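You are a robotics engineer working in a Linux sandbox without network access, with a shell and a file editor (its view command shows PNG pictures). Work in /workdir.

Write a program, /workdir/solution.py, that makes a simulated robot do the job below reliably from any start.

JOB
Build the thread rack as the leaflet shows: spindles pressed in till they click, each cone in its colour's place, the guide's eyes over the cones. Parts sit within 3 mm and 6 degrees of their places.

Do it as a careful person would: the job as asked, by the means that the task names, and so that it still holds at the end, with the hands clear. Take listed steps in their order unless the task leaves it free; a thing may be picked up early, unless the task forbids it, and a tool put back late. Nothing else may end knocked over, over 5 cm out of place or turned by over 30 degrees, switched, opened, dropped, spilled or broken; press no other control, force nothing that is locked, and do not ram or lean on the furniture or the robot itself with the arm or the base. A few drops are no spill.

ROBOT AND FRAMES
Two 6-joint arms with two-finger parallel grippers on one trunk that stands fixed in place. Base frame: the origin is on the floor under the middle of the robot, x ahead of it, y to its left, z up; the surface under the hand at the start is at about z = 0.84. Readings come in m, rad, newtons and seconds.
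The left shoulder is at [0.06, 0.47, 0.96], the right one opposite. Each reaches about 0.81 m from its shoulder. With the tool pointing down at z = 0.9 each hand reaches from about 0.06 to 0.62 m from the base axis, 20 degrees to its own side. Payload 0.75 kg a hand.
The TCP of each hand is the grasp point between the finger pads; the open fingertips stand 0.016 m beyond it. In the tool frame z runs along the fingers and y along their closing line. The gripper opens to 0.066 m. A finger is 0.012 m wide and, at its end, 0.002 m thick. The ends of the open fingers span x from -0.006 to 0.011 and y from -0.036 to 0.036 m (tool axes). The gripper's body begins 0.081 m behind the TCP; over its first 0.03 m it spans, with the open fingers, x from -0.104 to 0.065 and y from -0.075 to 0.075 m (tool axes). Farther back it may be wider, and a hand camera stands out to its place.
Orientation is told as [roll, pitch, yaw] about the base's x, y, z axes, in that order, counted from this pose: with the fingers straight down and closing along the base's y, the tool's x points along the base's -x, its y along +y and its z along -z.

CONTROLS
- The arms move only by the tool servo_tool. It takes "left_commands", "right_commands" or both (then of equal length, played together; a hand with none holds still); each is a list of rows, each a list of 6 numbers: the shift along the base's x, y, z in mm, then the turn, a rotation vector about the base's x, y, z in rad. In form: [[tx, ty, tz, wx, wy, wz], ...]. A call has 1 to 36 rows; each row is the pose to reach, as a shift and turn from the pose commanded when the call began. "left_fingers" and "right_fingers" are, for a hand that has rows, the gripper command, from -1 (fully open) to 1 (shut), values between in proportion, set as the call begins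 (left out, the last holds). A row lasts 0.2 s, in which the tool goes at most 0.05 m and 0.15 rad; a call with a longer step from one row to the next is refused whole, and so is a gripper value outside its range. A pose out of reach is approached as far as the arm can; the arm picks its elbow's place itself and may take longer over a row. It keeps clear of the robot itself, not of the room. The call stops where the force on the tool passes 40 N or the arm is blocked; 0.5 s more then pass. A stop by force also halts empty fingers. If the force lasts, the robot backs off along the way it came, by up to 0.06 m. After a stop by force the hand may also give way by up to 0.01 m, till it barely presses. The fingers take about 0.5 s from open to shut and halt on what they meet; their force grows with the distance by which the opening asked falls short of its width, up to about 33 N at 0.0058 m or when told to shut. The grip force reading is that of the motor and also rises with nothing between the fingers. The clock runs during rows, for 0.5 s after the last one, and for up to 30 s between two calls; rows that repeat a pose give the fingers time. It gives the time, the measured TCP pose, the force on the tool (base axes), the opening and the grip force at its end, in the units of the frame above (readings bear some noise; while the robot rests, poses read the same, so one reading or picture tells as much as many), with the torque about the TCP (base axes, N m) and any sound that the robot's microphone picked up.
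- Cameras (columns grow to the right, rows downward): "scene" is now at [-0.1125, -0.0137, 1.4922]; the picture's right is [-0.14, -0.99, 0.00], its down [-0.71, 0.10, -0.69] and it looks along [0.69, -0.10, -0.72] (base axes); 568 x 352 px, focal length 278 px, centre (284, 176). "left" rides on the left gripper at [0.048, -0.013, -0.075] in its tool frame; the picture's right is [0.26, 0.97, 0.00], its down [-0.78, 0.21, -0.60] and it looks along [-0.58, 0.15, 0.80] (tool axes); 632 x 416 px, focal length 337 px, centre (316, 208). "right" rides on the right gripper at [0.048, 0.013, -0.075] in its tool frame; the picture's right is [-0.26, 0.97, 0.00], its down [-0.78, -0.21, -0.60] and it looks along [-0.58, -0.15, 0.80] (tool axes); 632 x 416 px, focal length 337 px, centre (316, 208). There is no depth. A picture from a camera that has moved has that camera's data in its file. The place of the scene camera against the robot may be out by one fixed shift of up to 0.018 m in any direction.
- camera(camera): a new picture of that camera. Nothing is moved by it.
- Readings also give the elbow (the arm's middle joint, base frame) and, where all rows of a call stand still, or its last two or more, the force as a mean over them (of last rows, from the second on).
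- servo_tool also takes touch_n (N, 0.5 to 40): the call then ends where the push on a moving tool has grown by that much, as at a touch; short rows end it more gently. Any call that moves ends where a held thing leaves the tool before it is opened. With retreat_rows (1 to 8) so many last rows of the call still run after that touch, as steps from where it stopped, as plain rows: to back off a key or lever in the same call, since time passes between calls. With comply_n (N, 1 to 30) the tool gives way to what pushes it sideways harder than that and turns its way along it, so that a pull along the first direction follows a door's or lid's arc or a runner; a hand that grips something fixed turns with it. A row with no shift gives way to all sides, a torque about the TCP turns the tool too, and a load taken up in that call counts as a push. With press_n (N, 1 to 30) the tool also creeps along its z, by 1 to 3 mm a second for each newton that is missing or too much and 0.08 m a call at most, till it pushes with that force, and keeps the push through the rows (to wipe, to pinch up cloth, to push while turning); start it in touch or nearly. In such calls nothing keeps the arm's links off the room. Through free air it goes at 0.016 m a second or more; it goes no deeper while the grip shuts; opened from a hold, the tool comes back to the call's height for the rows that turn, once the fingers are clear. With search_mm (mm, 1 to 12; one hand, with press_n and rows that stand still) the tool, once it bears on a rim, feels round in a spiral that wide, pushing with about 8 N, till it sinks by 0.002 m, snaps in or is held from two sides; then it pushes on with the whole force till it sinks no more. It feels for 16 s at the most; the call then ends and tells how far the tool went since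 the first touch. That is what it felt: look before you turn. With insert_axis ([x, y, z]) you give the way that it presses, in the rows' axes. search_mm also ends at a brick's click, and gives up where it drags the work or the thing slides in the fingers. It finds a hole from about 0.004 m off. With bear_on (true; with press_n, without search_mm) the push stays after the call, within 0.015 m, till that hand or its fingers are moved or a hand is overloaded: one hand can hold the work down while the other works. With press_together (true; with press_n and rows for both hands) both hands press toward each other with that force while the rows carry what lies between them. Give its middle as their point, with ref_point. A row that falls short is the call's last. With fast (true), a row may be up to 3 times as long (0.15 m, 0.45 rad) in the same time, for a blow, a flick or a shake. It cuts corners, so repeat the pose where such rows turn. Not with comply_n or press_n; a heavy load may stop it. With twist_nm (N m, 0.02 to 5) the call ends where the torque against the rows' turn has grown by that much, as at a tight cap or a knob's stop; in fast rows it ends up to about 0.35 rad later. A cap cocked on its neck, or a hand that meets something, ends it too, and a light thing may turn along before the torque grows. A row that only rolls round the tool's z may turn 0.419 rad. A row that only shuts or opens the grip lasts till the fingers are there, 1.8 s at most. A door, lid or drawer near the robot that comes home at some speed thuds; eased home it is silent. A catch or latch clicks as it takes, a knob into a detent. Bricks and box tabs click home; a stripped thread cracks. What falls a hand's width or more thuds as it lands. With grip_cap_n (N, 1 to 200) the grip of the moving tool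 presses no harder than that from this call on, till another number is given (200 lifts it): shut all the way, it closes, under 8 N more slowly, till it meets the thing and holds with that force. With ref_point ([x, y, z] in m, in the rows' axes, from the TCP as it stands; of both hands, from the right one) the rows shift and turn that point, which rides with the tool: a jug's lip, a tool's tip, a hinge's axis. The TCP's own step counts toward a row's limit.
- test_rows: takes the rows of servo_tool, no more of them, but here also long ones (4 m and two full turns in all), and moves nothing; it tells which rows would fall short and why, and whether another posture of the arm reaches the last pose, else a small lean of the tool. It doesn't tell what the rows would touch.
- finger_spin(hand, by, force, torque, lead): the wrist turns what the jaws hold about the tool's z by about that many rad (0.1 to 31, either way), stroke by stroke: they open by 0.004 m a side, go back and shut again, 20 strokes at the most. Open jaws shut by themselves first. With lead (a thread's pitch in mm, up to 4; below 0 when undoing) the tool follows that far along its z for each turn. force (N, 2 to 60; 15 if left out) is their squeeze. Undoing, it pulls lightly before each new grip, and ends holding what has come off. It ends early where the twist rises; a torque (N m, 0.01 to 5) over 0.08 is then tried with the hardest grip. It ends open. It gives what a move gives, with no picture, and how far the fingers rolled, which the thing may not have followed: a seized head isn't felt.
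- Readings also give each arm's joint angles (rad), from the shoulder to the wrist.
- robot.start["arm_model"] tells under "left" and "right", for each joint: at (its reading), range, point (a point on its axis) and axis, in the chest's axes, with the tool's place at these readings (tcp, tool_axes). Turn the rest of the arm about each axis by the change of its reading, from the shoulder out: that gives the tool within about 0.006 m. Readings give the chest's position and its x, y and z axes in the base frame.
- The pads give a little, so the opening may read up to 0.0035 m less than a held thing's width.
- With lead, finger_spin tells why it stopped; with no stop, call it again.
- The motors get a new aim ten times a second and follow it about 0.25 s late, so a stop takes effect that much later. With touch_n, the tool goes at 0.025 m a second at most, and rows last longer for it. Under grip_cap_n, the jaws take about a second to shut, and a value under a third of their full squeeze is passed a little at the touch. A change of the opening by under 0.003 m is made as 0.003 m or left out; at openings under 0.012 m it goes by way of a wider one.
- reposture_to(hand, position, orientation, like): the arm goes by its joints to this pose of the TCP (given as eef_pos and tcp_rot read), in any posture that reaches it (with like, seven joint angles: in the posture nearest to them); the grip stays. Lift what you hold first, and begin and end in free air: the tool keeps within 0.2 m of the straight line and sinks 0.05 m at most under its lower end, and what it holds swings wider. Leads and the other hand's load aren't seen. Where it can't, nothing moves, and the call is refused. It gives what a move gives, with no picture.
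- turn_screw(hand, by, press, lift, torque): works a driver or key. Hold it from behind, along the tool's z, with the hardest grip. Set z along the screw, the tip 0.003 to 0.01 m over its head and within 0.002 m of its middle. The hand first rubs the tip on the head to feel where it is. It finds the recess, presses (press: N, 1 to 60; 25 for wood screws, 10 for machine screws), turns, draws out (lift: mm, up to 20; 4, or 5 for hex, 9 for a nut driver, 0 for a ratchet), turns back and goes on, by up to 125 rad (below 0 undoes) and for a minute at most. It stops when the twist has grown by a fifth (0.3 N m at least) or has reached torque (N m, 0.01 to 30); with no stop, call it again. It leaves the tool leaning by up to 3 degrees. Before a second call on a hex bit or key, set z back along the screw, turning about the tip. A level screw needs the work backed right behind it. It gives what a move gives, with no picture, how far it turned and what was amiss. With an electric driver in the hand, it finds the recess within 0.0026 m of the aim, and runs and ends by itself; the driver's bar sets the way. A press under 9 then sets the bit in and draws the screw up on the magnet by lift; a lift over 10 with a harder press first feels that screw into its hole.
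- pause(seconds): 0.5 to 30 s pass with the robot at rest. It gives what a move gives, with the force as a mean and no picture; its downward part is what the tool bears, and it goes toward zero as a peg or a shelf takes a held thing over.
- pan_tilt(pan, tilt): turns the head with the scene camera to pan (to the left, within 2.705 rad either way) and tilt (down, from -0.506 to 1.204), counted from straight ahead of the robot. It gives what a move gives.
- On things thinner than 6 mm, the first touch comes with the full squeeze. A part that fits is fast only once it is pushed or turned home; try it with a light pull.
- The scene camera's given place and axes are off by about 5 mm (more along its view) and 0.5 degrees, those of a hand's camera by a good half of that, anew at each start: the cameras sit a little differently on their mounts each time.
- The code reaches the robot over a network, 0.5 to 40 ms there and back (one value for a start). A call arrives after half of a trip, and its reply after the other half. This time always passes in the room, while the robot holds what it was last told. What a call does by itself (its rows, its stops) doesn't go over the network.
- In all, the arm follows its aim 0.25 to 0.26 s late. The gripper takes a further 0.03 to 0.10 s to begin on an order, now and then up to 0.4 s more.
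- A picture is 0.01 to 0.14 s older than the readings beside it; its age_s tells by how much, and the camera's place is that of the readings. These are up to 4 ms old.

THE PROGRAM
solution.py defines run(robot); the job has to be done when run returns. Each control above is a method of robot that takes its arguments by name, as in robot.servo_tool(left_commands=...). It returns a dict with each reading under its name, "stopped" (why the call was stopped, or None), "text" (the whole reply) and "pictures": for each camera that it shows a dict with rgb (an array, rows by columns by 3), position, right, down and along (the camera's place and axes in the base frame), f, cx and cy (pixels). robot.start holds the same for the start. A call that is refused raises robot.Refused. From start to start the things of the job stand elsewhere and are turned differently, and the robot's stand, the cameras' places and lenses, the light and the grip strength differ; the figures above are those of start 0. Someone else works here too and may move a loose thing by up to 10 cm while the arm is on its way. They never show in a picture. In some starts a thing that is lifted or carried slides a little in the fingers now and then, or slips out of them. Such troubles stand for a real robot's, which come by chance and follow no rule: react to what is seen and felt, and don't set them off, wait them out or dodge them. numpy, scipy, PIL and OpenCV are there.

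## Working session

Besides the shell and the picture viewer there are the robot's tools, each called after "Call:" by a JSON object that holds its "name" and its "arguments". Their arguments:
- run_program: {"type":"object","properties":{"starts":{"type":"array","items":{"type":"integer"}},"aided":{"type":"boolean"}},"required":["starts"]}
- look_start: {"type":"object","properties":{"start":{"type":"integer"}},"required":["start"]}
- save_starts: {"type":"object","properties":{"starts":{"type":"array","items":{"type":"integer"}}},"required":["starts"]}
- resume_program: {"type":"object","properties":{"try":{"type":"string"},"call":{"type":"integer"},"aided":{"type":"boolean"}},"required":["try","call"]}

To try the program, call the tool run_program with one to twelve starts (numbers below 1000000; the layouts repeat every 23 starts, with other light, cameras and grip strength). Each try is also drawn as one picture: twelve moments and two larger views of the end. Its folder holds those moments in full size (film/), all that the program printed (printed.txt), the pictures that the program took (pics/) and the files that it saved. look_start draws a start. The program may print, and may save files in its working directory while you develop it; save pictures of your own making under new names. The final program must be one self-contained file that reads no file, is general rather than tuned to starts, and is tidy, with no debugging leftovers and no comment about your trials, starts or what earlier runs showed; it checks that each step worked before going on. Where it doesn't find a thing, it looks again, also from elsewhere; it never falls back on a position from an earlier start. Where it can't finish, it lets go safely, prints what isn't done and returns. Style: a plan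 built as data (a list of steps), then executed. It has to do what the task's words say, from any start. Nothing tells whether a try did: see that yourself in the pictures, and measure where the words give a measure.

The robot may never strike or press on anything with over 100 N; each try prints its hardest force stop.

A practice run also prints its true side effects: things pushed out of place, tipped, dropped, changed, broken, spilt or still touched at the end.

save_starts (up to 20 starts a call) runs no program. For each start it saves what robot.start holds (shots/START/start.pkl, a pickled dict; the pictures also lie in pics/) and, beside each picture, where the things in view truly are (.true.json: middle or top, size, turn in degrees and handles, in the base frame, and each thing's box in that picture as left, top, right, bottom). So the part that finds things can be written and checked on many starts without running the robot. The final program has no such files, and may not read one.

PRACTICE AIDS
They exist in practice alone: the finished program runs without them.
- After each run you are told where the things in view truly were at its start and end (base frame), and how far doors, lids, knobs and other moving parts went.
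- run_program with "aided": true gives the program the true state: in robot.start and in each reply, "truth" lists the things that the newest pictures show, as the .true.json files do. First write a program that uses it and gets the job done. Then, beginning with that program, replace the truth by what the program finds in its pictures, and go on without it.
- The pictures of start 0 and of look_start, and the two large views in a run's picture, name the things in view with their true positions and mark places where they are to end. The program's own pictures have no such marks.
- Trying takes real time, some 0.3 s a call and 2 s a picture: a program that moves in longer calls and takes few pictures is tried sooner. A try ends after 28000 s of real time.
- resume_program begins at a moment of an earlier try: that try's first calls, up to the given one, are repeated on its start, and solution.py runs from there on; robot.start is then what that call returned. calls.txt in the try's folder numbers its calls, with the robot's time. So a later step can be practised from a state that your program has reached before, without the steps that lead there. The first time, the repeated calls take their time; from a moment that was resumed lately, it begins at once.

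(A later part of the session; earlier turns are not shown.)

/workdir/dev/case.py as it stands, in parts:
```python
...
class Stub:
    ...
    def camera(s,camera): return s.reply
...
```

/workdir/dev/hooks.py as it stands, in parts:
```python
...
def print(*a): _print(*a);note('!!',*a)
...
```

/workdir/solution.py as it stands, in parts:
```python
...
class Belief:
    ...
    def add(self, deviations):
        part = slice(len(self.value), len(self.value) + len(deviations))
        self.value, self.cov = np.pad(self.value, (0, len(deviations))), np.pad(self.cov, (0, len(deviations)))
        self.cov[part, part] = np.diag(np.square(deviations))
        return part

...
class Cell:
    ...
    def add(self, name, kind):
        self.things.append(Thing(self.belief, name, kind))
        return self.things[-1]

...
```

View /workdir/runs/046_start147/film.png

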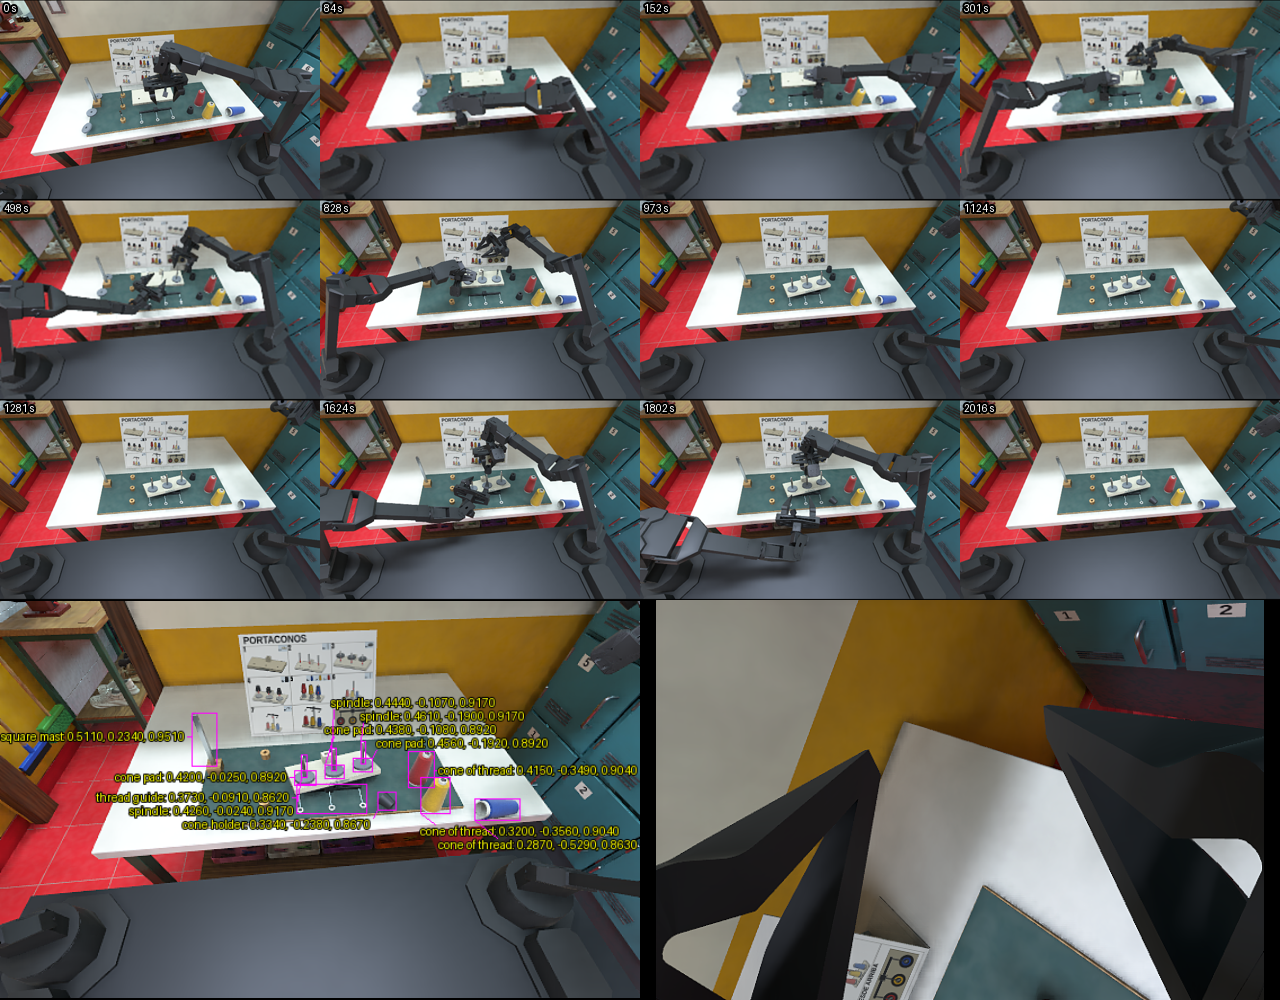

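View /workdir/runs/046_start150/film.png

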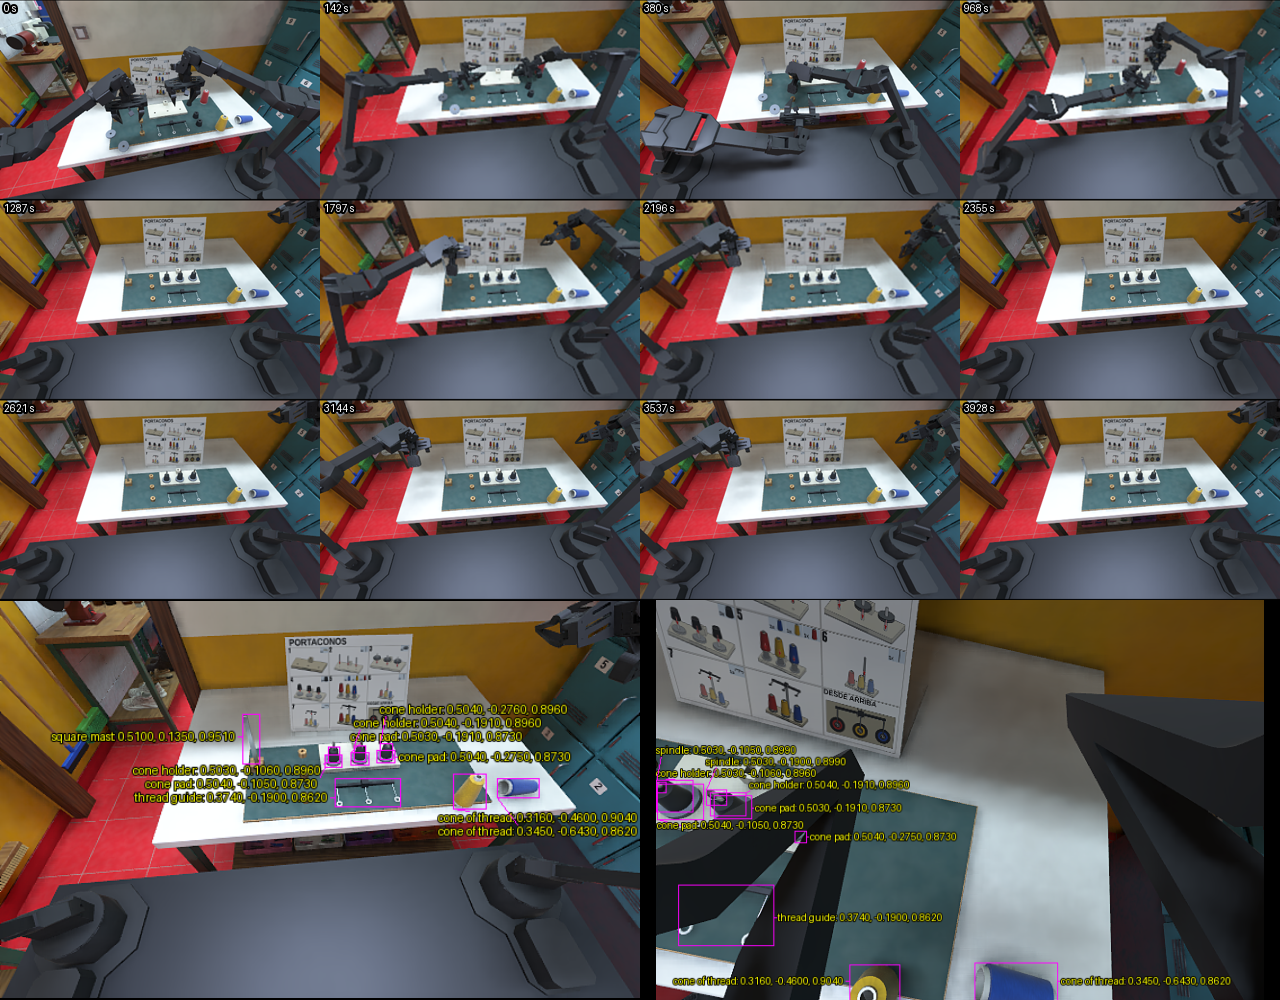

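```bash
cd /workdir; cat mont.py; ls runs/046_start150/pics/*.png | awk -F/ '{print $NF}' | tr '\n' ' ' | fold -w 200; echo; awk '$2>930 && $2<1300' runs/046_start150/calls.txt | tr '\n' ';' | fold -w 200; cat runs/046_start150/pics/010_scene.json
```

```text
import sys,cv2,numpy as np
def mont(files,out,cols=3,scale=1.0,crop=None,label=True):
    ims=[]
    for f in files:
        im=cv2.imread(f)
        if crop: im=im[crop[1]:crop[3],crop[0]:crop[2]]
        im=cv2.resize(im,None,fx=scale,fy=scale,interpolation=cv2.INTER_CUBIC if scale>1 else cv2.INTER_AREA)
        if label: cv2.putText(im,f[-34:],(4,14),cv2.FONT_HERSHEY_SIMPLEX,0.45,(0,255,255),1)
        ims.append(im)
    h=max(i.shape[0] for i in ims); w=max(i.shape[1] for i in ims)
    rows=(len(ims)+cols-1)//cols
    M=np.zeros((rows*h,cols*w,3),np.uint8)
    for k,i in enumerate(ims): M[k//cols*h:k//cols*h+i.shape[0],k%cols*w:k%cols*w+i.shape[1]]=i
    cv2.imwrite(out,M)
if __name__=='__main__':
    mont(sys.argv[4:],sys.argv[1],int(sys.argv[2]),float(sys.argv[3]))
000_left.png 000_right.png 000_scene.png 010_scene.png 013_left.png 015_left.png 018_left.png 021_right.png 023_right.png 026_right.png 027_scene.png 033_right.png 035_right.png 045_right.png 054_righ
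t.png 055_left.png 059_right.png 060_left.png 074_right.png 075_left.png 081_right.png 082_left.png 095_right.png 096_left.png 1000_right.png 1002_left.png 1004_left.png 1006_right.png 1008_right.png 
1011_scene.png 1014_scene.png 1016_right.png 1018_right.png 1020_right.png 1022_right.png 1025_left.png 1027_left.png 1029_right.png 1031_right.png 1033_left.png 1035_left.png 1037_right.png 1039_righ
t.png 1042_scene.png 1044_right.png 1046_right.png 1048_right.png 1050_right.png 1053_left.png 1055_left.png 1057_right.png 1059_right.png 105_left.png 1061_left.png 1063_left.png 1065_right.png 1067_
right.png 106_right.png 1070_scene.png 1072_right.png 1074_right.png 1076_right.png 1078_right.png 107_scene.png 1081_left.png 1083_left.png 1085_right.png 1087_right.png 1089_left.png 1091_left.png 1
093_right.png 1095_right.png 1098_scene.png 1101_scene.png 1103_right.png 1105_right.png 1107_right.png 1109_right.png 1112_left.png 1114_left.png 1116_right.png 1118_right.png 1120_left.png 1122_left
.png 1124_right.png 1126_right.png 1129_scene.png 1131_right.png 1133_right.png 1135_right.png 1137_right.png 1140_left.png 1142_left.png 1144_right.png 1146_right.png 1148_left.png 1150_left.png 1152
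_right.png 1154_right.png 1157_scene.png 1159_right.png 1161_right.png 1163_right.png 1165_right.png 1168_left.png 116_right.png 1170_left.png 1172_right.png 1174_right.png 1176_left.png 1178_left.png
 1180_right.png 1182_right.png 118_right.png 129_right.png 135_right.png 136_left.png 140_right.png 141_left.png 150_right.png 151_left.png 158_left.png 159_right.png 160_scene.png 165_right.png 167_r
ight.png 179_right.png 184_right.png 185_left.png 189_right.png 190_left.png 199_right.png 200_left.png 208_left.png 209_right.png 210_scene.png 214_right.png 216_right.png 226_right.png 233_right.png
 234_left.png 238_right.png 239_left.png 250_right.png 251_left.png 263_left.png 264_right.png 265_scene.png 273_right.png 275_right.png 286_right.png 292_right.png 293_left.png 297_right.png 298_left
.png 309_right.png 310_left.png 323_left.png 324_right.png 325_scene.png 328_left.png 330_left.png 343_left.png 351_left.png 352_right.png 356_left.png 357_right.png 368_left.png 369_right.png 376_rig
ht.png 377_left.png 378_scene.png 381_right.png 383_right.png 392_right.png 399_right.png 400_left.png 404_right.png 405_left.png 415_right.png 416_left.png 427_left.png 428_right.png 429_scene.png 43
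3_right.png 435_right.png 443_right.png 447_right.png 448_left.png 453_right.png 454_left.png 464_right.png 465_left.png 476_left.png 477_right.png 478_scene.png 480_right.png 482_right.png 490_right.
png 496_right.png 497_left.png 501_right.png 502_left.png 513_right.png 514_left.png 525_left.png 526_right.png 527_scene.png 530_right.png 535_scene.png 537_right.png 539_right.png 541_right.png 544_
right.png 547_left.png 549_left.png 551_right.png 553_right.png 555_left.png 557_left.png 560_right.png 562_right.png 565_scene.png 568_scene.png 570_right.png 572_right.png 574_right.png 576_right.pn
g 579_left.png 582_left.png 584_right.png 586_right.png 588_left.png 590_left.png 592_right.png 594_right.png 597_scene.png 599_right.png 601_right.png 603_right.png 605_right.png 608_left.png 611_lef
t.png 613_right.png 615_right.png 617_left.png 619_left.png 621_right.png 623_right.png 626_scene.png 628_right.png 630_right.png 632_right.png 634_right.png 637_left.png 639_left.png 641_right.png 64
4_right.png 646_left.png 648_left.png 650_right.png 652_right.png 655_scene.png 658_scene.png 660_right.png 662_right.png 664_right.png 666_right.png 669_left.png 672_left.png 674_right.png 676_right.
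png 678_left.png 680_left.png 682_right.png 684_right.png 687_scene.png 689_right.png 691_right.png 693_right.png 695_right.png 698_left.png 700_left.png 702_right.png 705_right.png 707_left.png 709_l
eft.png 711_right.png 713_right.png 716_scene.png 718_right.png 720_right.png 722_right.png 724_right.png 727_left.png 729_left.png 731_right.png 733_right.png 735_left.png 737_left.png 740_right.png 
742_right.png 745_scene.png 748_scene.png 750_right.png 752_right.png 754_right.png 756_right.png 759_left.png 761_left.png 763_right.png 765_right.png 767_left.png 769_left.png 771_right.png 774_righ
t.png 777_scene.png 779_right.png 781_right.png 783_right.png 785_right.png 788_left.png 790_left.png 792_right.png 794_right.png 796_left.png 798_left.png 801_right.png 803_right.png 806_scene.png 80
8_right.png 810_right.png 812_right.png 814_right.png 817_left.png 819_left.png 821_right.png 823_right.png 825_left.png 827_left.png 829_right.png 832_right.png 835_scene.png 838_scene.png 840_right.
png 842_right.png 844_right.png 846_right.png 849_left.png 851_left.png 853_right.png 855_right.png 857_left.png 859_left.png 861_right.png 863_right.png 867_scene.png 869_right.png 871_right.png 873_
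right.png 875_right.png 878_left.png 880_left.png 882_right.png 884_right.png 886_left.png 888_left.png 890_right.png 892_right.png 896_scene.png 898_right.png 900_right.png 902_right.png 904_right.pn
g 907_left.png 909_left.png 911_right.png 913_right.png 915_left.png 917_left.png 919_right.png 921_right.png 924_scene.png 927_scene.png 929_right.png 931_right.png 933_right.png 935_right.png 938_le
ft.png 940_left.png 942_right.png 944_right.png 946_left.png 948_left.png 950_right.png 952_right.png 955_scene.png 957_right.png 959_right.png 961_right.png 963_right.png 966_left.png 968_left.png 97
0_right.png 972_right.png 974_left.png 976_left.png 978_right.png 980_right.png 983_scene.png 985_right.png 987_right.png 989_right.png 991_right.png 994_left.png 996_left.png 998_right.png 
446 930.4 s servo_tool;447 932.0 s servo_tool;448 932.7 s servo_tool;449 933.4 s servo_tool;450 934.6 s servo_tool;451 934.6 s camera;452 940.0 s servo_tool;453 946.0 s servo_tool;454 950.7 s servo_to
ol;455 955.4 s servo_tool;456 960.5 s servo_tool;457 960.5 s camera;458 962.8 s camera;459 964.1 s servo_tool;460 964.8 s servo_tool;461 965.5 s servo_tool;462 965.6 s camera;463 968.5 s camera;464 97
1.1 s servo_tool;465 971.9 s servo_tool;466 972.6 s servo_tool;467 973.3 s servo_tool;468 974.1 s servo_tool;469 974.8 s servo_tool;470 975.5 s servo_tool;471 976.3 s servo_tool;472 977.1 s servo_tool
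;473 977.1 s camera;474 978.2 s camera;475 980.8 s servo_tool;476 981.5 s servo_tool;477 982.2 s servo_tool;478 983.0 s servo_tool;479 983.7 s servo_tool;480 984.4 s servo_tool;481 985.1 s servo_tool;
482 985.9 s servo_tool;483 987.4 s servo_tool;484 989.4 s servo_tool;485 989.4 s camera;486 990.0 s camera;487 990.9 s camera;488 997.9 s servo_tool;489 1000.6 s servo_tool;490 1000.6 s camera;491 100
2.2 s servo_tool;492 1008.0 s servo_tool;493 1010.5 s servo_tool;494 1014.5 s servo_tool;495 1014.5 s camera;496 1024.1 s servo_tool;497 1024.2 s camera;498 1032.2 s servo_tool;499 1032.2 s camera;500
 1040.6 s servo_tool;501 1040.6 s camera;502 1073.2 s servo_tool;503 1073.2 s camera;504 1082.9 s servo_tool;505 1085.0 s servo_tool;506 1085.1 s camera;507 1094.2 s servo_tool;508 1094.3 s camera;509
 1103.2 s servo_tool;510 1103.2 s camera;511 1112.9 s servo_tool;512 1112.9 s camera;513 1117.9 s servo_tool;514 1117.9 s camera;515 1125.8 s servo_tool;516 1125.8 s camera;517 1131.1 s servo_tool;518
 1131.1 s camera;519 1140.7 s servo_tool;520 1140.7 s camera;521 1144.5 s reposture_to;522 1145.3 s reposture_to;523 1145.3 s camera;524 1156.9 s servo_tool;525 1159.9 s servo_tool;526 1159.9 s camera
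;527 1168.6 s servo_tool;528 1168.6 s camera;529 1176.4 s servo_tool;530 1176.5 s camera;531 1184.4 s servo_tool;532 1184.4 s camera;533 1195.9 s servo_tool;534 1196.0 s camera;535 1217.4 s servo_tool
;536 1218.5 s servo_tool;537 1218.5 s camera;538 1230.4 s servo_tool;539 1230.4 s camera;540 1238.1 s servo_tool;541 1238.1 s camera;542 1246.3 s servo_tool;543 1246.3 s camera;544 1251.7 s servo_tool
;545 1251.8 s camera;546 1260.3 s servo_tool;547 1260.4 s camera;548 1265.4 s servo_tool;549 1265.4 s camera;550 1276.5 s servo_tool;551 1276.5 s camera;552 1283.7 s servo_tool;553 1286.7 s servo_tool
;554 1286.7 s camera;555 1297.7 s servo_tool;556 1297.8 s camera;{"position": [-0.1186, -0.0087, 1.4829], "right": [-0.0987, -0.9951, 0.0], "down": [-0.7808, 0.0774, -0.62], "along": [0.6169, -0.0612, -0.7846], "f": 239.2, "cx": 284.0, "cy": 176.0, "age_s": 0.039}
```

```bash
cd /workdir; ls runs/046_start147/pics/*.png | awk -F/ '{print $NF}' | tr '\n' ' ' | fold -w 200; echo; awk '$2>740 && $2<1000' runs/046_start147/calls.txt | tr '\n' ';' | fold -w 200
```

```text
000_left.png 000_right.png 000_scene.png 010_scene.png 014_left.png 017_left.png 019_left.png 022_right.png 024_right.png 027_right.png 028_scene.png 038_right.png 041_right.png 054_right.png 060_righ
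t.png 061_left.png 065_right.png 066_left.png 077_right.png 078_left.png 088_left.png 089_right.png 090_scene.png 095_right.png 097_right.png 108_right.png 113_right.png 114_left.png 119_right.png 120
_left.png 129_right.png 130_left.png 140_left.png 141_right.png 142_scene.png 144_left.png 146_left.png 156_left.png 164_left.png 165_right.png 169_left.png 170_right.png 185_left.png 186_right.png 19
2_left.png 193_right.png 203_left.png 204_right.png 214_right.png 215_left.png 216_scene.png 220_left.png 222_left.png 231_left.png 235_left.png 242_left.png 246_right.png 248_right.png 258_right.png 
265_right.png 266_left.png 270_right.png 271_left.png 283_right.png 284_left.png 297_left.png 298_right.png 299_scene.png 301_left.png 303_left.png 314_left.png 318_left.png 327_left.png 330_right.png
 333_right.png 345_right.png 352_right.png 353_left.png 357_right.png 358_left.png 371_right.png 372_left.png 384_left.png 385_right.png 386_scene.png 388_left.png 390_left.png 400_left.png 410_left.p
ng 411_right.png 415_left.png 416_right.png 430_left.png 431_right.png 443_right.png 444_left.png 445_scene.png 449_right.png 451_right.png 459_right.png 467_right.png 468_left.png 472_right.png 473_l
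eft.png 486_right.png 487_left.png 496_scene.png 500_scene.png 507_scene.png 511_scene.png 512_scene.png 515_right.png 517_right.png 526_right.png 533_right.png 534_left.png 538_scene.png 542_scene.pn
g 545_left.png 547_left.png 549_left.png 552_left.png 554_left.png 556_left.png 558_left.png 560_left.png 564_scene.png 566_scene.png 568_left.png 570_left.png 572_left.png 575_left.png 584_right.png 
585_left.png 589_right.png 590_left.png 602_right.png 603_left.png 607_scene.png 613_right.png 614_left.png 618_right.png 619_left.png 630_right.png 631_left.png 635_right.png 636_left.png 648_right.p
ng 649_left.png 654_right.png 655_left.png 667_right.png 668_left.png 673_right.png 674_left.png 686_right.png 687_left.png 691_right.png 692_left.png 706_right.png 707_left.png 712_scene.png 716_righ
t.png 717_left.png 721_right.png 722_left.png 734_right.png 735_left.png 740_scene.png 744_right.png 751_right.png 754_right.png 756_right.png 765_right.png 770_right.png 771_left.png 776_right.png 77
7_left.png 789_right.png 790_left.png 794_scene.png 797_right.png 798_left.png 802_right.png 803_left.png 816_right.png 817_left.png 821_right.png 822_left.png 835_right.png 836_left.png 840_scene.png
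 847_right.png 855_right.png 860_right.png 862_right.png 872_right.png 877_right.png 878_left.png 883_right.png 884_left.png 
361 740.4 s servo_tool;362 746.9 s servo_tool;363 750.5 s servo_tool;364 754.0 s servo_tool;365 757.9 s servo_tool;366 761.9 s servo_tool;367 765.2 s servo_tool;368 768.5 s servo_tool;369 768.5 s came
ra;370 771.4 s camera;371 775.3 s servo_tool;372 776.0 s servo_tool;373 776.8 s servo_tool;374 776.8 s camera;375 789.4 s camera;376 792.6 s servo_tool;377 793.3 s servo_tool;378 794.0 s servo_tool;37
9 794.8 s servo_tool;380 795.5 s servo_tool;381 796.3 s servo_tool;382 797.0 s servo_tool;383 797.7 s servo_tool;384 798.5 s servo_tool;385 799.2 s servo_tool;386 799.9 s servo_tool;387 800.7 s servo_
tool;388 800.7 s camera;389 803.8 s camera;390 806.8 s servo_tool;391 807.6 s servo_tool;392 808.3 s servo_tool;393 809.0 s servo_tool;394 809.8 s servo_tool;395 810.5 s servo_tool;396 811.2 s servo_t
ool;397 812.0 s servo_tool;398 812.7 s servo_tool;399 814.3 s servo_tool;400 816.2 s servo_tool;401 816.2 s camera;402 816.9 s camera;403 828.3 s camera;404 837.8 s servo_tool;405 842.2 s servo_tool;4
06 845.5 s servo_tool;407 845.5 s camera;408 848.6 s servo_tool;409 848.7 s camera;410 855.3 s servo_tool;411 856.0 s servo_tool;412 856.8 s servo_tool;413 858.3 s servo_tool;414 859.0 s servo_tool;41
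5 859.8 s servo_tool;416 860.9 s servo_tool;417 860.9 s camera;418 868.2 s servo_tool;419 870.8 s servo_tool;420 876.6 s servo_tool;421 881.6 s servo_tool;422 886.5 s servo_tool;423 888.2 s servo_tool
;424 888.3 s camera;425 904.2 s camera;426 907.1 s servo_tool;427 907.8 s servo_tool;428 908.6 s servo_tool;429 908.6 s camera;430 921.5 s camera;431 927.1 s servo_tool;432 927.8 s servo_tool;433 928.
5 s servo_tool;434 929.3 s servo_tool;435 930.0 s servo_tool;436 930.8 s servo_tool;437 931.5 s servo_tool;438 932.2 s servo_tool;439 933.0 s servo_tool;440 933.7 s servo_tool;441 934.4 s servo_tool;4
42 934.5 s camera;443 945.3 s camera;444 948.7 s servo_tool;445 949.5 s servo_tool;446 950.2 s servo_tool;447 950.9 s servo_tool;448 951.7 s servo_tool;449 952.4 s reposture_to;450 954.6 s servo_tool;
451 955.4 s reposture_to;452 955.4 s camera;453 962.0 s servo_tool;454 965.2 s servo_tool;455 972.6 s servo_tool;456 972.6 s camera;457 987.1 s servo_tool;458 992.6 s servo_tool;459 994.5 s servo_tool
;460 995.3 s reposture_to;461 997.8 s pause;462 998.6 s reposture_to;463 998.6 s camera;
```

```bash
cd /workdir; P=runs/046_start150/pics; python3 mont.py v/a.png 3 0.8 $P/429_scene.png $P/478_scene.png $P/480_right.png $P/482_right.png $P/490_right.png $P/496_right.png $P/497_left.png $P/525_left.png $P/526_right.png $P/527_scene.png $P/530_right.png $P/535_scene.png; P=runs/046_start147/pics; python3 mont.py v/b.png 3 0.8 $P/445_scene.png $P/451_right.png $P/459_right.png $P/467_right.png $P/468_left.png $P/472_right.png $P/473_left.png $P/486_right.png $P/487_left.png $P/496_scene.png $P/500_scene.png $P/507_scene.png
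```

```text
(no output)
```

View /workdir/v/a.png

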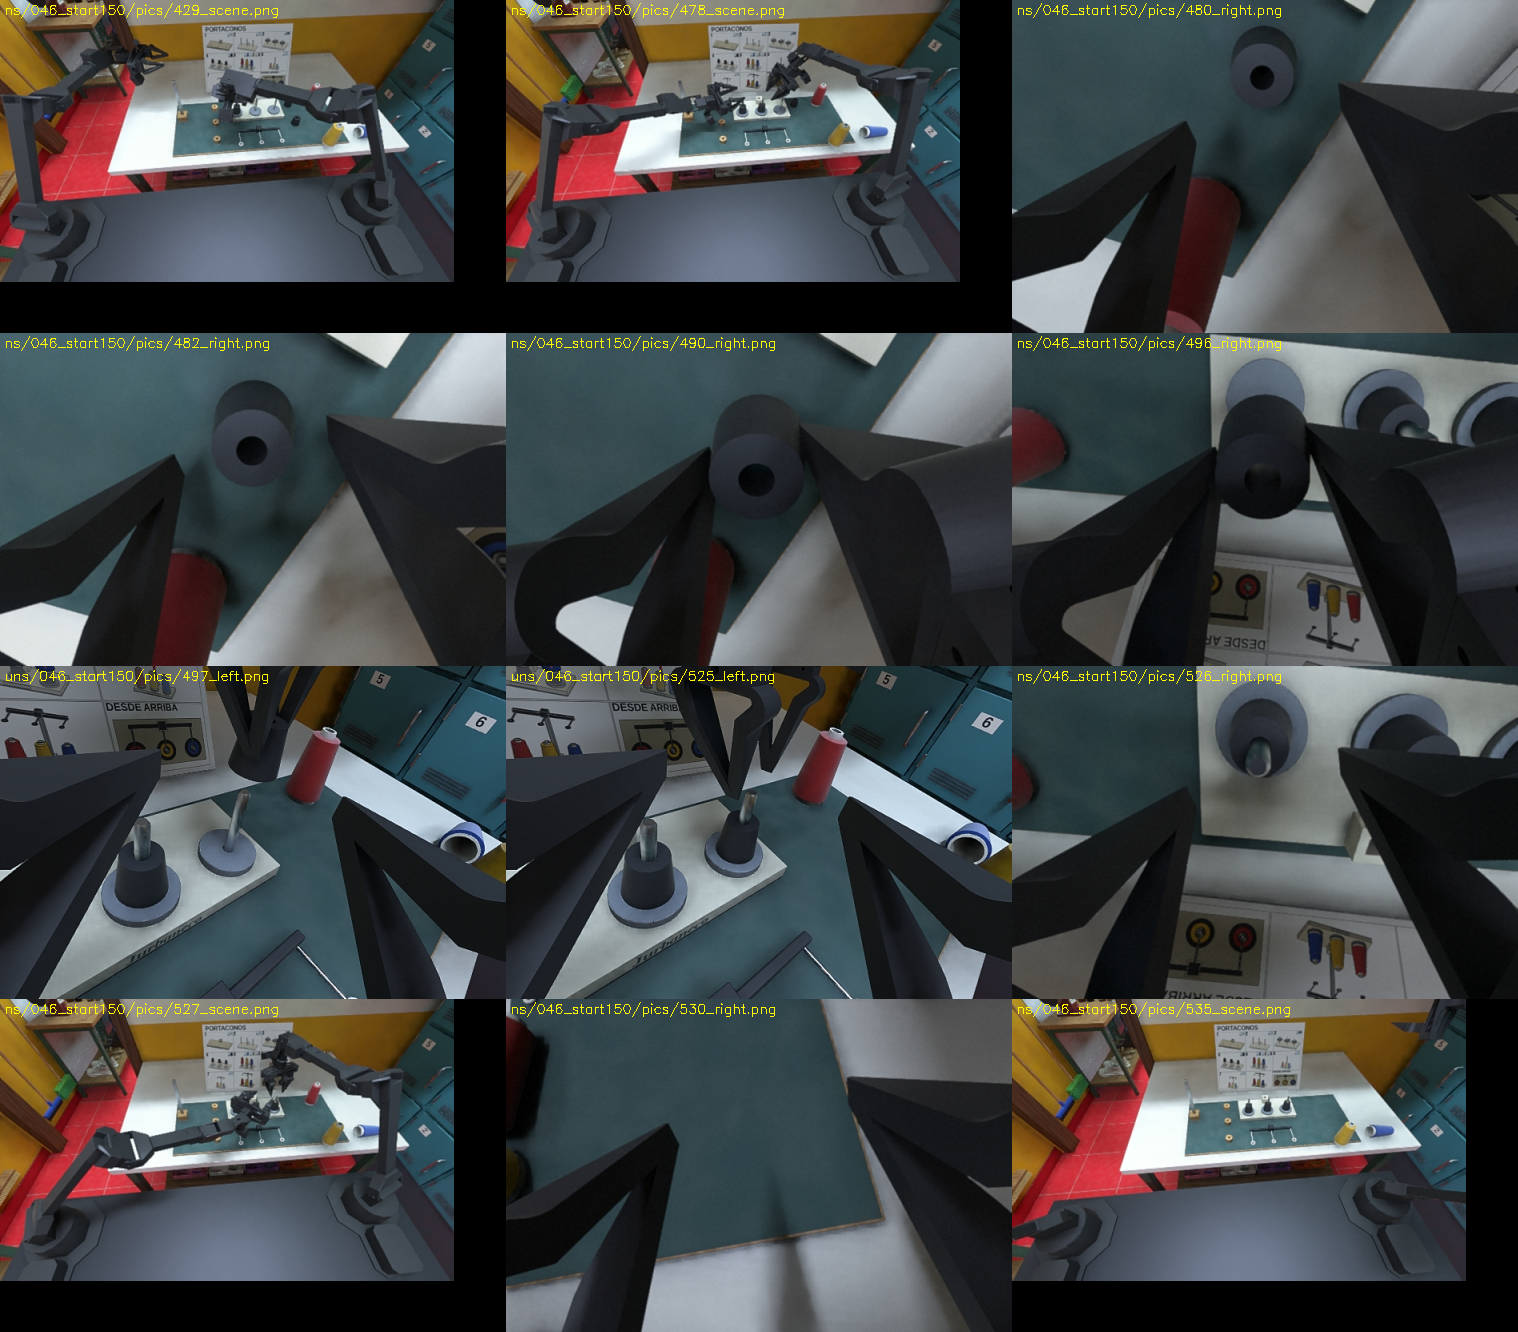

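View /workdir/v/b.png

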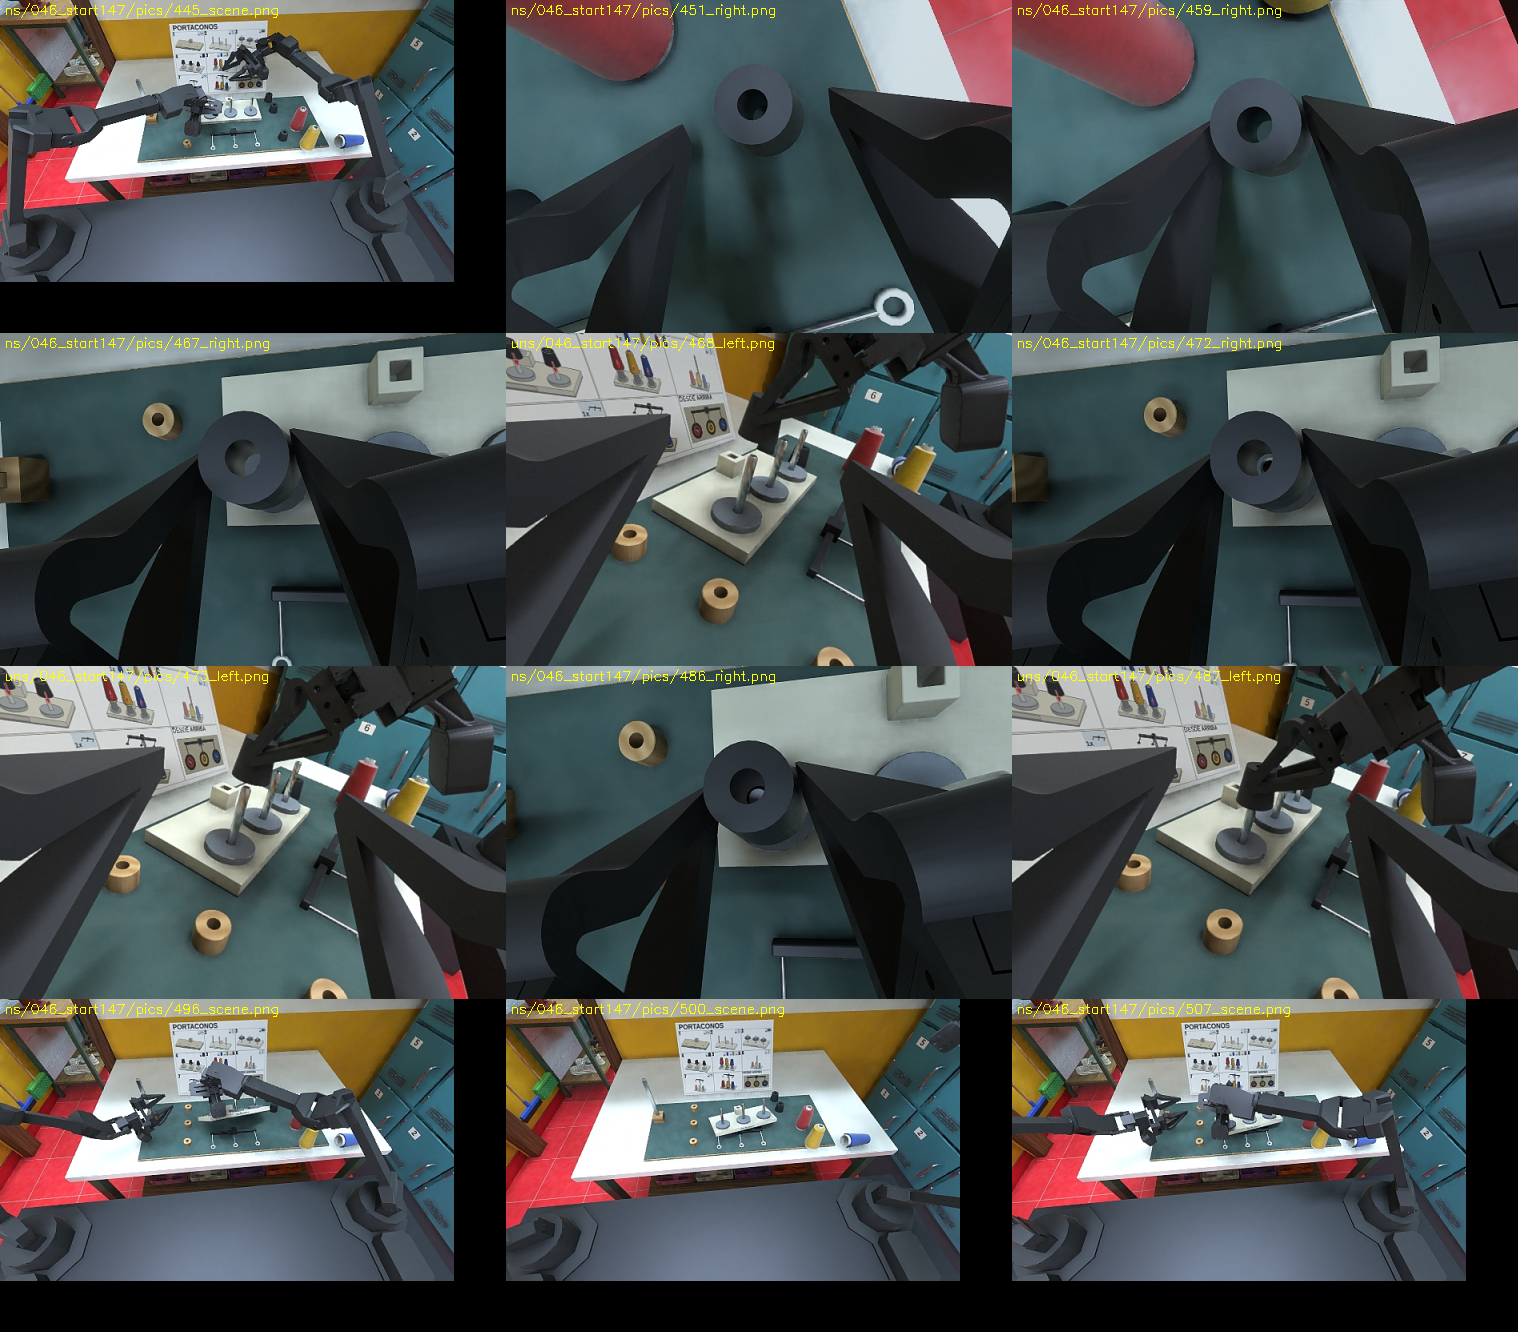

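```bash
cd /workdir; P=runs/046_start150/pics; python3 - <<'E'
import cv2,numpy as np
P='runs/046_start150/pics/'
a=cv2.imread(P+'530_right.png'); a=(255*(a/255.)**0.6).astype(np.uint8)
b=cv2.resize(cv2.imread(P+'527_scene.png')[20:228,220:536],None,fx=2,fy=2,interpolation=cv2.INTER_CUBIC)
P='runs/046_start147/pics/'
c=cv2.resize(cv2.imread(P+'496_scene.png')[40:179,170:380],(632,416),interpolation=cv2.INTER_CUBIC)
d=cv2.resize(cv2.imread(P+'487_left.png')[60:268,200:516],None,fx=2,fy=2,interpolation=cv2.INTER_CUBIC)
cv2.imwrite('v/a.png',np.vstack([np.hstack([a,b]),np.hstack([c,d])]))
E
cat $P/530_right.json $P/526_right.json; ls runs/046_start150/film runs/046_start147/film; cat dev/hooks.py | head -120
```

```text
{"position": [0.568, -0.5411, 1.0328], "right": [0.95, -0.1935, -0.245], "down": [-0.2437, -0.95, -0.1949], "along": [-0.195, 0.2449, -0.9497], "f": 337.4, "cx": 316.0, "cy": 208.0, "age_s": 0.024}{"position": [0.467, -0.2717, 1.048], "right": [-0.0443, 0.9984, -0.0366], "down": [0.8593, 0.0567, 0.5083], "along": [0.5096, -0.009, -0.8604], "f": 337.4, "cx": 316.0, "cy": 208.0, "age_s": 0.035}runs/046_start147/film:
00_0s.png
01_84s.png
02_152s.png
03_301s.png
04_498s.png
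05_828s.png
06_973s.png
07_1124s.png
08_1281s.png
09_1624s.png
10_1802s.png
11_2016s.png

runs/046_start150/film:
00_0s.png
01_142s.png
02_380s.png
03_968s.png
04_1287s.png
05_1797s.png
06_2196s.png
07_2355s.png
08_2621s.png
09_3144s.png
10_3537s.png
11_3928s.png

# ---- dev hooks ----
import pickle,time,traceback,os,base64,zlib
np.set_printoptions(precision=1,suppress=True,linewidth=220)
DETAIL=[];SAVE=True;OUT='.'
def note(*a): DETAIL.append(' '.join(map(str,a)))
class Log:
    def __init__(s,robot):
        s.truth={};s.robot=robot;s.start=robot.start;s.Refused=robot.Refused;s.log=[];s.add('start',{},robot.start)
    def add(s,n,k,r):
        if 'left_eef_pos' in r: s.last=r
        if r.get('truth'): s.truth={'now':r['truth']}
        r=dict(r)
        if SAVE: r['pictures']={c:{**p,'rgb':cv2.imencode('.png',p['rgb'])[1]} for c,p in (r.get('pictures') or {}).items()}
        s.log.append((n,k,r))
    def __getattr__(s,n):
        def f(**k):
            r=getattr(s.robot,n)(**k);s.add(n,k,r)
            extra=[l for l in r['text'].split('\n') if l and (not l.startswith(('left','right','chest','head','t:','truth','force stops so far','Force stops so far')) or 'of reach' in l)] if n!='camera' else []
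            extra=[l for l in extra if not l.startswith('Played') or len(l)>60]
            extra=[l for l in extra if not l.startswith('stops so far')]
            if extra and n not in('reposture_to','pan_tilt'): note('   #%d'%(len(s.log)-1),n,{a:b for a,b in k.items() if 'commands' not in a},' | '.join(extra)[:400])
            return r
        return f
def terr(job,t):
    e=truth_error(t,getattr(job.robot,'truth',{}).get('now',[]))
    return '' if e is None or norm(e[0])>60 else str(e[0].round().astype(int)).replace('  ',' ').replace('[ ','[')
_look=Lookout.look;LOOKS={}
def look(self,arm=None,*a,**k):
    t0=time.time();st=dump_state(self);st['c']=st['c'].astype(np.float32);LOOKS[len(self.robot.log)]=(arm and arm.name,st)
    v=_look(self,arm,*a,**k);n=len(self.robot.log)-1
    note('#%d look %s %.1fs'%(n,arm.name if arm else 'head',time.time()-t0),' '.join('%s%d/%d%s'%(t.name[:3],100*v.sights[t][0],v.sights[t][1],terr(self,t) if ERRS else '') for t in self.things+self.fingers if v.sights.get(t,(0,0))[1]>=12 and t.name!='stand'),
         'LOST:' if any(not t.known for t in self.things) else '',*[t.name for t in self.things if not t.known])
    cv2.imwrite(OUT+'/o%04d.jpg'%n,overlay(self,v),[1,88])
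    return v
Lookout.look=look
ERRS=True
STATES={}
def mark(job,label):
    n=len(job.robot.log)-1;STATES[n]=(label,dump_state(job));note('== call',n,'t=%.0f'%job.robot.last['t'],label)
def dev_run(robot,body):
    L=Log(robot);t0=time.time()
    try: body(L)
    except Exception: print(traceback.format_exc()[-1500:])
    finally:
        print('calls',len(L.log),'pics',sum(n=='camera' for n,_,_ in L.log),'t',L.last['t'],'real %.0f'%(time.time()-t0))
        open(OUT+'/detail.txt','w').write('\n'.join(DETAIL)+'\n')
        if SAVE: pickle.dump(L.log,open('log.pkl','wb'));pickle.dump(STATES,open('states.pkl','wb'));pickle.dump(LOOKS,open('looks.pkl','wb'))
_step=Arm.step
def step(self,goal):
    m=_step(self,goal);note('      step %s z %.1f miss'%(self.name[0],goal[2,3]*1000),m*1000,'F',self.force,'w %.1f'%(self.width*1000));return m
Arm.step=step
def rel(job,t,seat):
    g=gap(seat,t.pose);return 'rel %s tilt %s sd %s'%(g[:3]*1000,swing(seat[:3,2],t.pose[:3,2])/DEG,np.sqrt(np.diag(t.doubt(t.pose[:3,3],job.base)))*1000)
def truths(job,name):
    return [(x['centre'],x['tilt'],x['foot_top_z']) for x in job.robot.truth.get('now',[]) if x['name']==name]

def show(l):
    h=l.hold
    return '%s%d/%d(%.1f)'%(l.arm.name[0].upper(),math.acos(-h.pose[2,2])/DEG+.5,h.grip.spot[2],l.cost)+('*' if h.pose[2,0]<-.01 else '')
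def spy(cls,name,text=lambda self,r,*a:'',marked=False):
    f=getattr(cls,name)
    def g(self,*a,**k):
        t0=time.time();r=f(self,*a,**k);note('  >',name,'#%d'%(len(self.robot.log)-1),'%.1fs'%(time.time()-t0),text(self,r,*a))
        if marked: mark(self,name)
        return r
    setattr(cls,name,g)
spy(Planner,'plan_legs',lambda s,r,t,*a:t[0].name+' '+'+'.join(map(show,r)))
spy(Handler,'grasp',lambda s,r,t,l:'%s %s w %.1f F %.0f'%(r,t.name,l.arm.width*1000,s.robot.last[l.arm.name+'_finger_force']))
spy(Handler,'watch',lambda s,r,*a:str(r and r.name))
spy(Handler,'enter',lambda s,r,a,seat:rel(s,a.held,seat.pose))
for _n in('set_down','hand_over','clear_the_way','recover'): spy(Handler,_n)
spy(Lookout,'search');_rf=Lookout.refit_held
def refit_held(self,v,a,g,e):
    p=a.held.pose;_rf(self,v,a,g,e);d=gap(p,a.held.pose)
    if norm(d)>0: note('  > refit_held','%.0fmm/%.0fdeg'%(norm(d[:3])*1e3,norm(d[3:])/DEG),terr(self,a.held),'0%.0fmm%.2f'%(norm(d[:3])*1e3,v.sights[a.held][0]))
Lookout.refit_held=refit_held
spy(Arm,'push',lambda s,r,t,p,F:'%s %s F %s %s'%(F,gap(t,s.pose)[:3]*1000,s.force,s.heard))
spy(Handler,'leave_in_seat',lambda s,r,a,seat,o:str(seat.off_plumb(s.guide)*1000) if seat.tips else '')
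_print=print
def print(*a): _print(*a);note('!!',*a)
_carry_out=Job.carry_out
def carry_out(self,step):
    if step in self.done: return
    _carry_out(self,step);mark(self,'%s %s %s'%(step.part,step.place,gap(self.seat(step).pose,self.done[step].pose)[:3]*1000))
Job.carry_out=carry_out
_survey=Job.survey
def survey(self):
    if RESUME: return load_state(self,RESUME[1])
    _survey(self);mark(self,'surveyed')
Job.survey=survey
real_run=run
```

View /workdir/v/a.png

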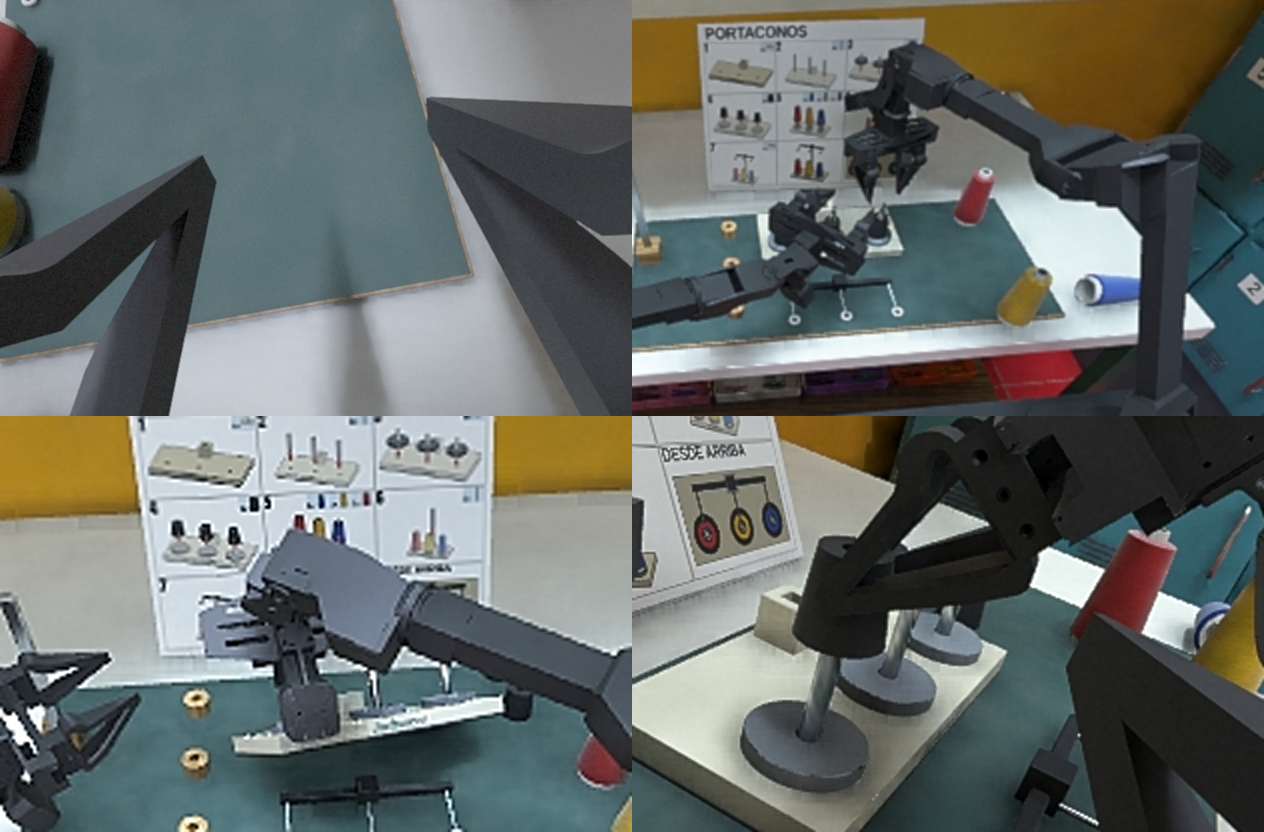

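```bash
cd /workdir; cat > dev/probe.py <<'E'
import numpy as np
def show(r):
    for k in ('t','left_eef_pos','left_tcp_rot','left_force','right_eef_pos','right_tcp_rot','right_force','right_wrist_torque','right_gripper_width','right_joint angles','stopped','heard'):
        print(k,r.get(k))
def run(robot):
    show(robot.start);print(robot.start.get('text','')[:900])
    seen=set()
    for c in ('scene','left','right'):
        r=robot.camera(camera=c)
        for x in r.get('truth') or []:
            s='%s %s tilt %s'%(x['name'],x.get('centre'),x.get('tilt'))
            if s not in seen: seen.add(s);print(s)
E
cp dev/probe.py solution.py
```

```text
(no output)
```

Call:
{"name": "resume_program", "arguments": {"try": "046_start150", "call": 488, "aided": true}}

```text
start 150: the program ran to its end; ended at 998 s after 3 calls; force stops 0; side effects: none; picture: runs/047_start150/film.png
truly, at the start (base frame, m): cone pad middle [0.4, 0.166, 0.855], turned -51.0 degrees; cone holder middle [0.369, -0.353, 0.869], turned -5.0 degrees; cone pad middle [0.307, 0.094, 0.855], turned -26.0 degrees; cone holder middle [0.432, -0.358, 0.869], turned -71.0 degrees; cone pad middle [0.614, 0.147, 0.854], turned -141.0 degrees; cone holder middle [0.552, -0.359, 0.869], turned -168.0 degrees; cone of thread middle [0.555, -0.47, 0.904], turned -90.0 degrees; cone of thread middle [0.316, -0.46, 0.904], turned -76.0 degrees; cone of thread middle [0.345, -0.643, 0.862], turned -159.0 degrees; square mast middle [0.51, 0.135, 0.951], turned -90.0 degrees; thread guide middle [0.374, -0.19, 0.862], turned -90.0 degrees; spindle middle [0.365, -0.01, 0.896], turned -90.0 degrees; spindle middle [0.46, -0.01, 0.896], turned -90.0 degrees; spindle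 middle [0.555, -0.01, 0.896], turned -90.0 degrees; thread kit board middle [0.46, -0.19, 0.86], turned -90.0 degrees; thread rack base middle [0.525, -0.19, 0.873], turned -90.0 degrees
truly, at the end (base frame, m): cone pad middle [0.503, -0.191, 0.873], turned -112.0 degrees; cone pad middle [0.504, -0.275, 0.873], turned 94.0 degrees; cone holder middle [0.504, -0.191, 0.896], turned -82.0 degrees; cone pad middle [0.504, -0.105, 0.873], turned -151.0 degrees; cone holder middle [0.504, -0.276, 0.896], turned -98.0 degrees; cone of thread middle [0.555, -0.47, 0.904], turned -90.0 degrees; cone of thread middle [0.316, -0.46, 0.904], turned -76.0 degrees; cone of thread middle [0.345, -0.643, 0.862], turned -159.0 degrees; square mast middle [0.51, 0.135, 0.951], turned -90.0 degrees; thread guide middle [0.374, -0.19, 0.862], turned -90.0 degrees; spindle middle [0.503, -0.275, 0.899], turned 9.0 degrees; spindle middle [0.503, -0.19, 0.899], turned -124.0 degrees; thread kit board middle [0.46, -0.19, 0.86], turned -90.0 degrees; thread rack base middle [0.525, -0.191, 0.873], turned -90.0 degrees; leaflet middle [0.78, -0.189, 0.973], turned -93.0 degrees
t 997.9
left_eef_pos [0.4382, -0.1845, 1.0124]
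left_tcp_rot [-0.058, 1.51, 2.346]
left_force [-0.9, 1.0, 0.6]
right_eef_pos [0.5501, -0.4516, 1.0112]
right_tcp_rot [0.133, 0.663, -1.105]
right_force [-7.4, 1.1, -1.1]
right_wrist_torque [-0.04, -0.1, 0.0]
right_gripper_width 0.0659
right_joint angles [-0.194, 0.663, 0.0, 0.883, 0.628, 1.864, 1.059]
stopped None
heard None
t: 997.9
left_eef_pos: [0.4382, -0.1845, 1.0124]
left_tcp_rot: [-0.058, 1.51, 2.346]
left_force: [-0.9, 1.0, 0.6]
left_wrist_torque: [0.0, -0.01, 0.04]
left_gripper_width: 0.0659
left_finger_force: 0.0
left_joint angles: [1.154, 0.932, 0.0, 0.862, -1.915, 0.44, -1.173]
left_elbow: [0.172, 0.217, 1.091]
right_eef_pos: [0.5501, -0.4516, 1.0112]
right_tcp_rot: [0.133, 0.663, -1.105]
right_force: [-7.4, 1.1, -1.1]
right_wrist_torque: [-0.04, -0.1, 0.0]
right_gripper_width: 0.0659
right_finger_force: 0.0
right_joint angles: [-0.194, 0.663, 0.0, 0.883, 0.628, 1.864, 1.059]
right_elbow: [0.2872, -0.5151, 1.16]
right joints allow a turn about the tool's z of: [1.92, -4.014]
chest position: [0.0001, -0.0001, 0.9602]
chest axes: [[1.0, 0.0, 0.0], [0.0, 1.0, 0.0], [0.0, 0.0, 1.0]]
head pan, tilt: [-0.099, 0.902]
cone pad [0.503, -0.191, 0.873] tilt 0
cone holder [0.503, -0.106, 0.896] tilt 0
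cone pad [0.504, -0.275, 0.873] tilt 0
cone holder [0.504, -0.191, 0.896] tilt 0
cone pad [0.504, -0.105, 0.873] tilt 0
cone holder [0.504, -0.276, 0.896] tilt 0
cone of thread [0.555, -0.47, 0.904] tilt 0
cone of thread [0.316, -0.46, 0.904] tilt 0
cone of thread [0.345, -0.643, 0.862] tilt 95
square mast [0.51, 0.135, 0.951] tilt 0
thread guide [0.374, -0.19, 0.862] tilt 0
spindle [0.503, -0.275, 0.899] tilt 0
spindle [0.503, -0.19, 0.899] tilt 0
spindle [0.503, -0.105, 0.899] tilt 0
thread kit board [0.46, -0.19, 0.86] tilt 0
thread rack base [0.525, -0.191, 0.873] tilt 0
leaflet [0.78, -0.189, 0.973] tilt 0
```

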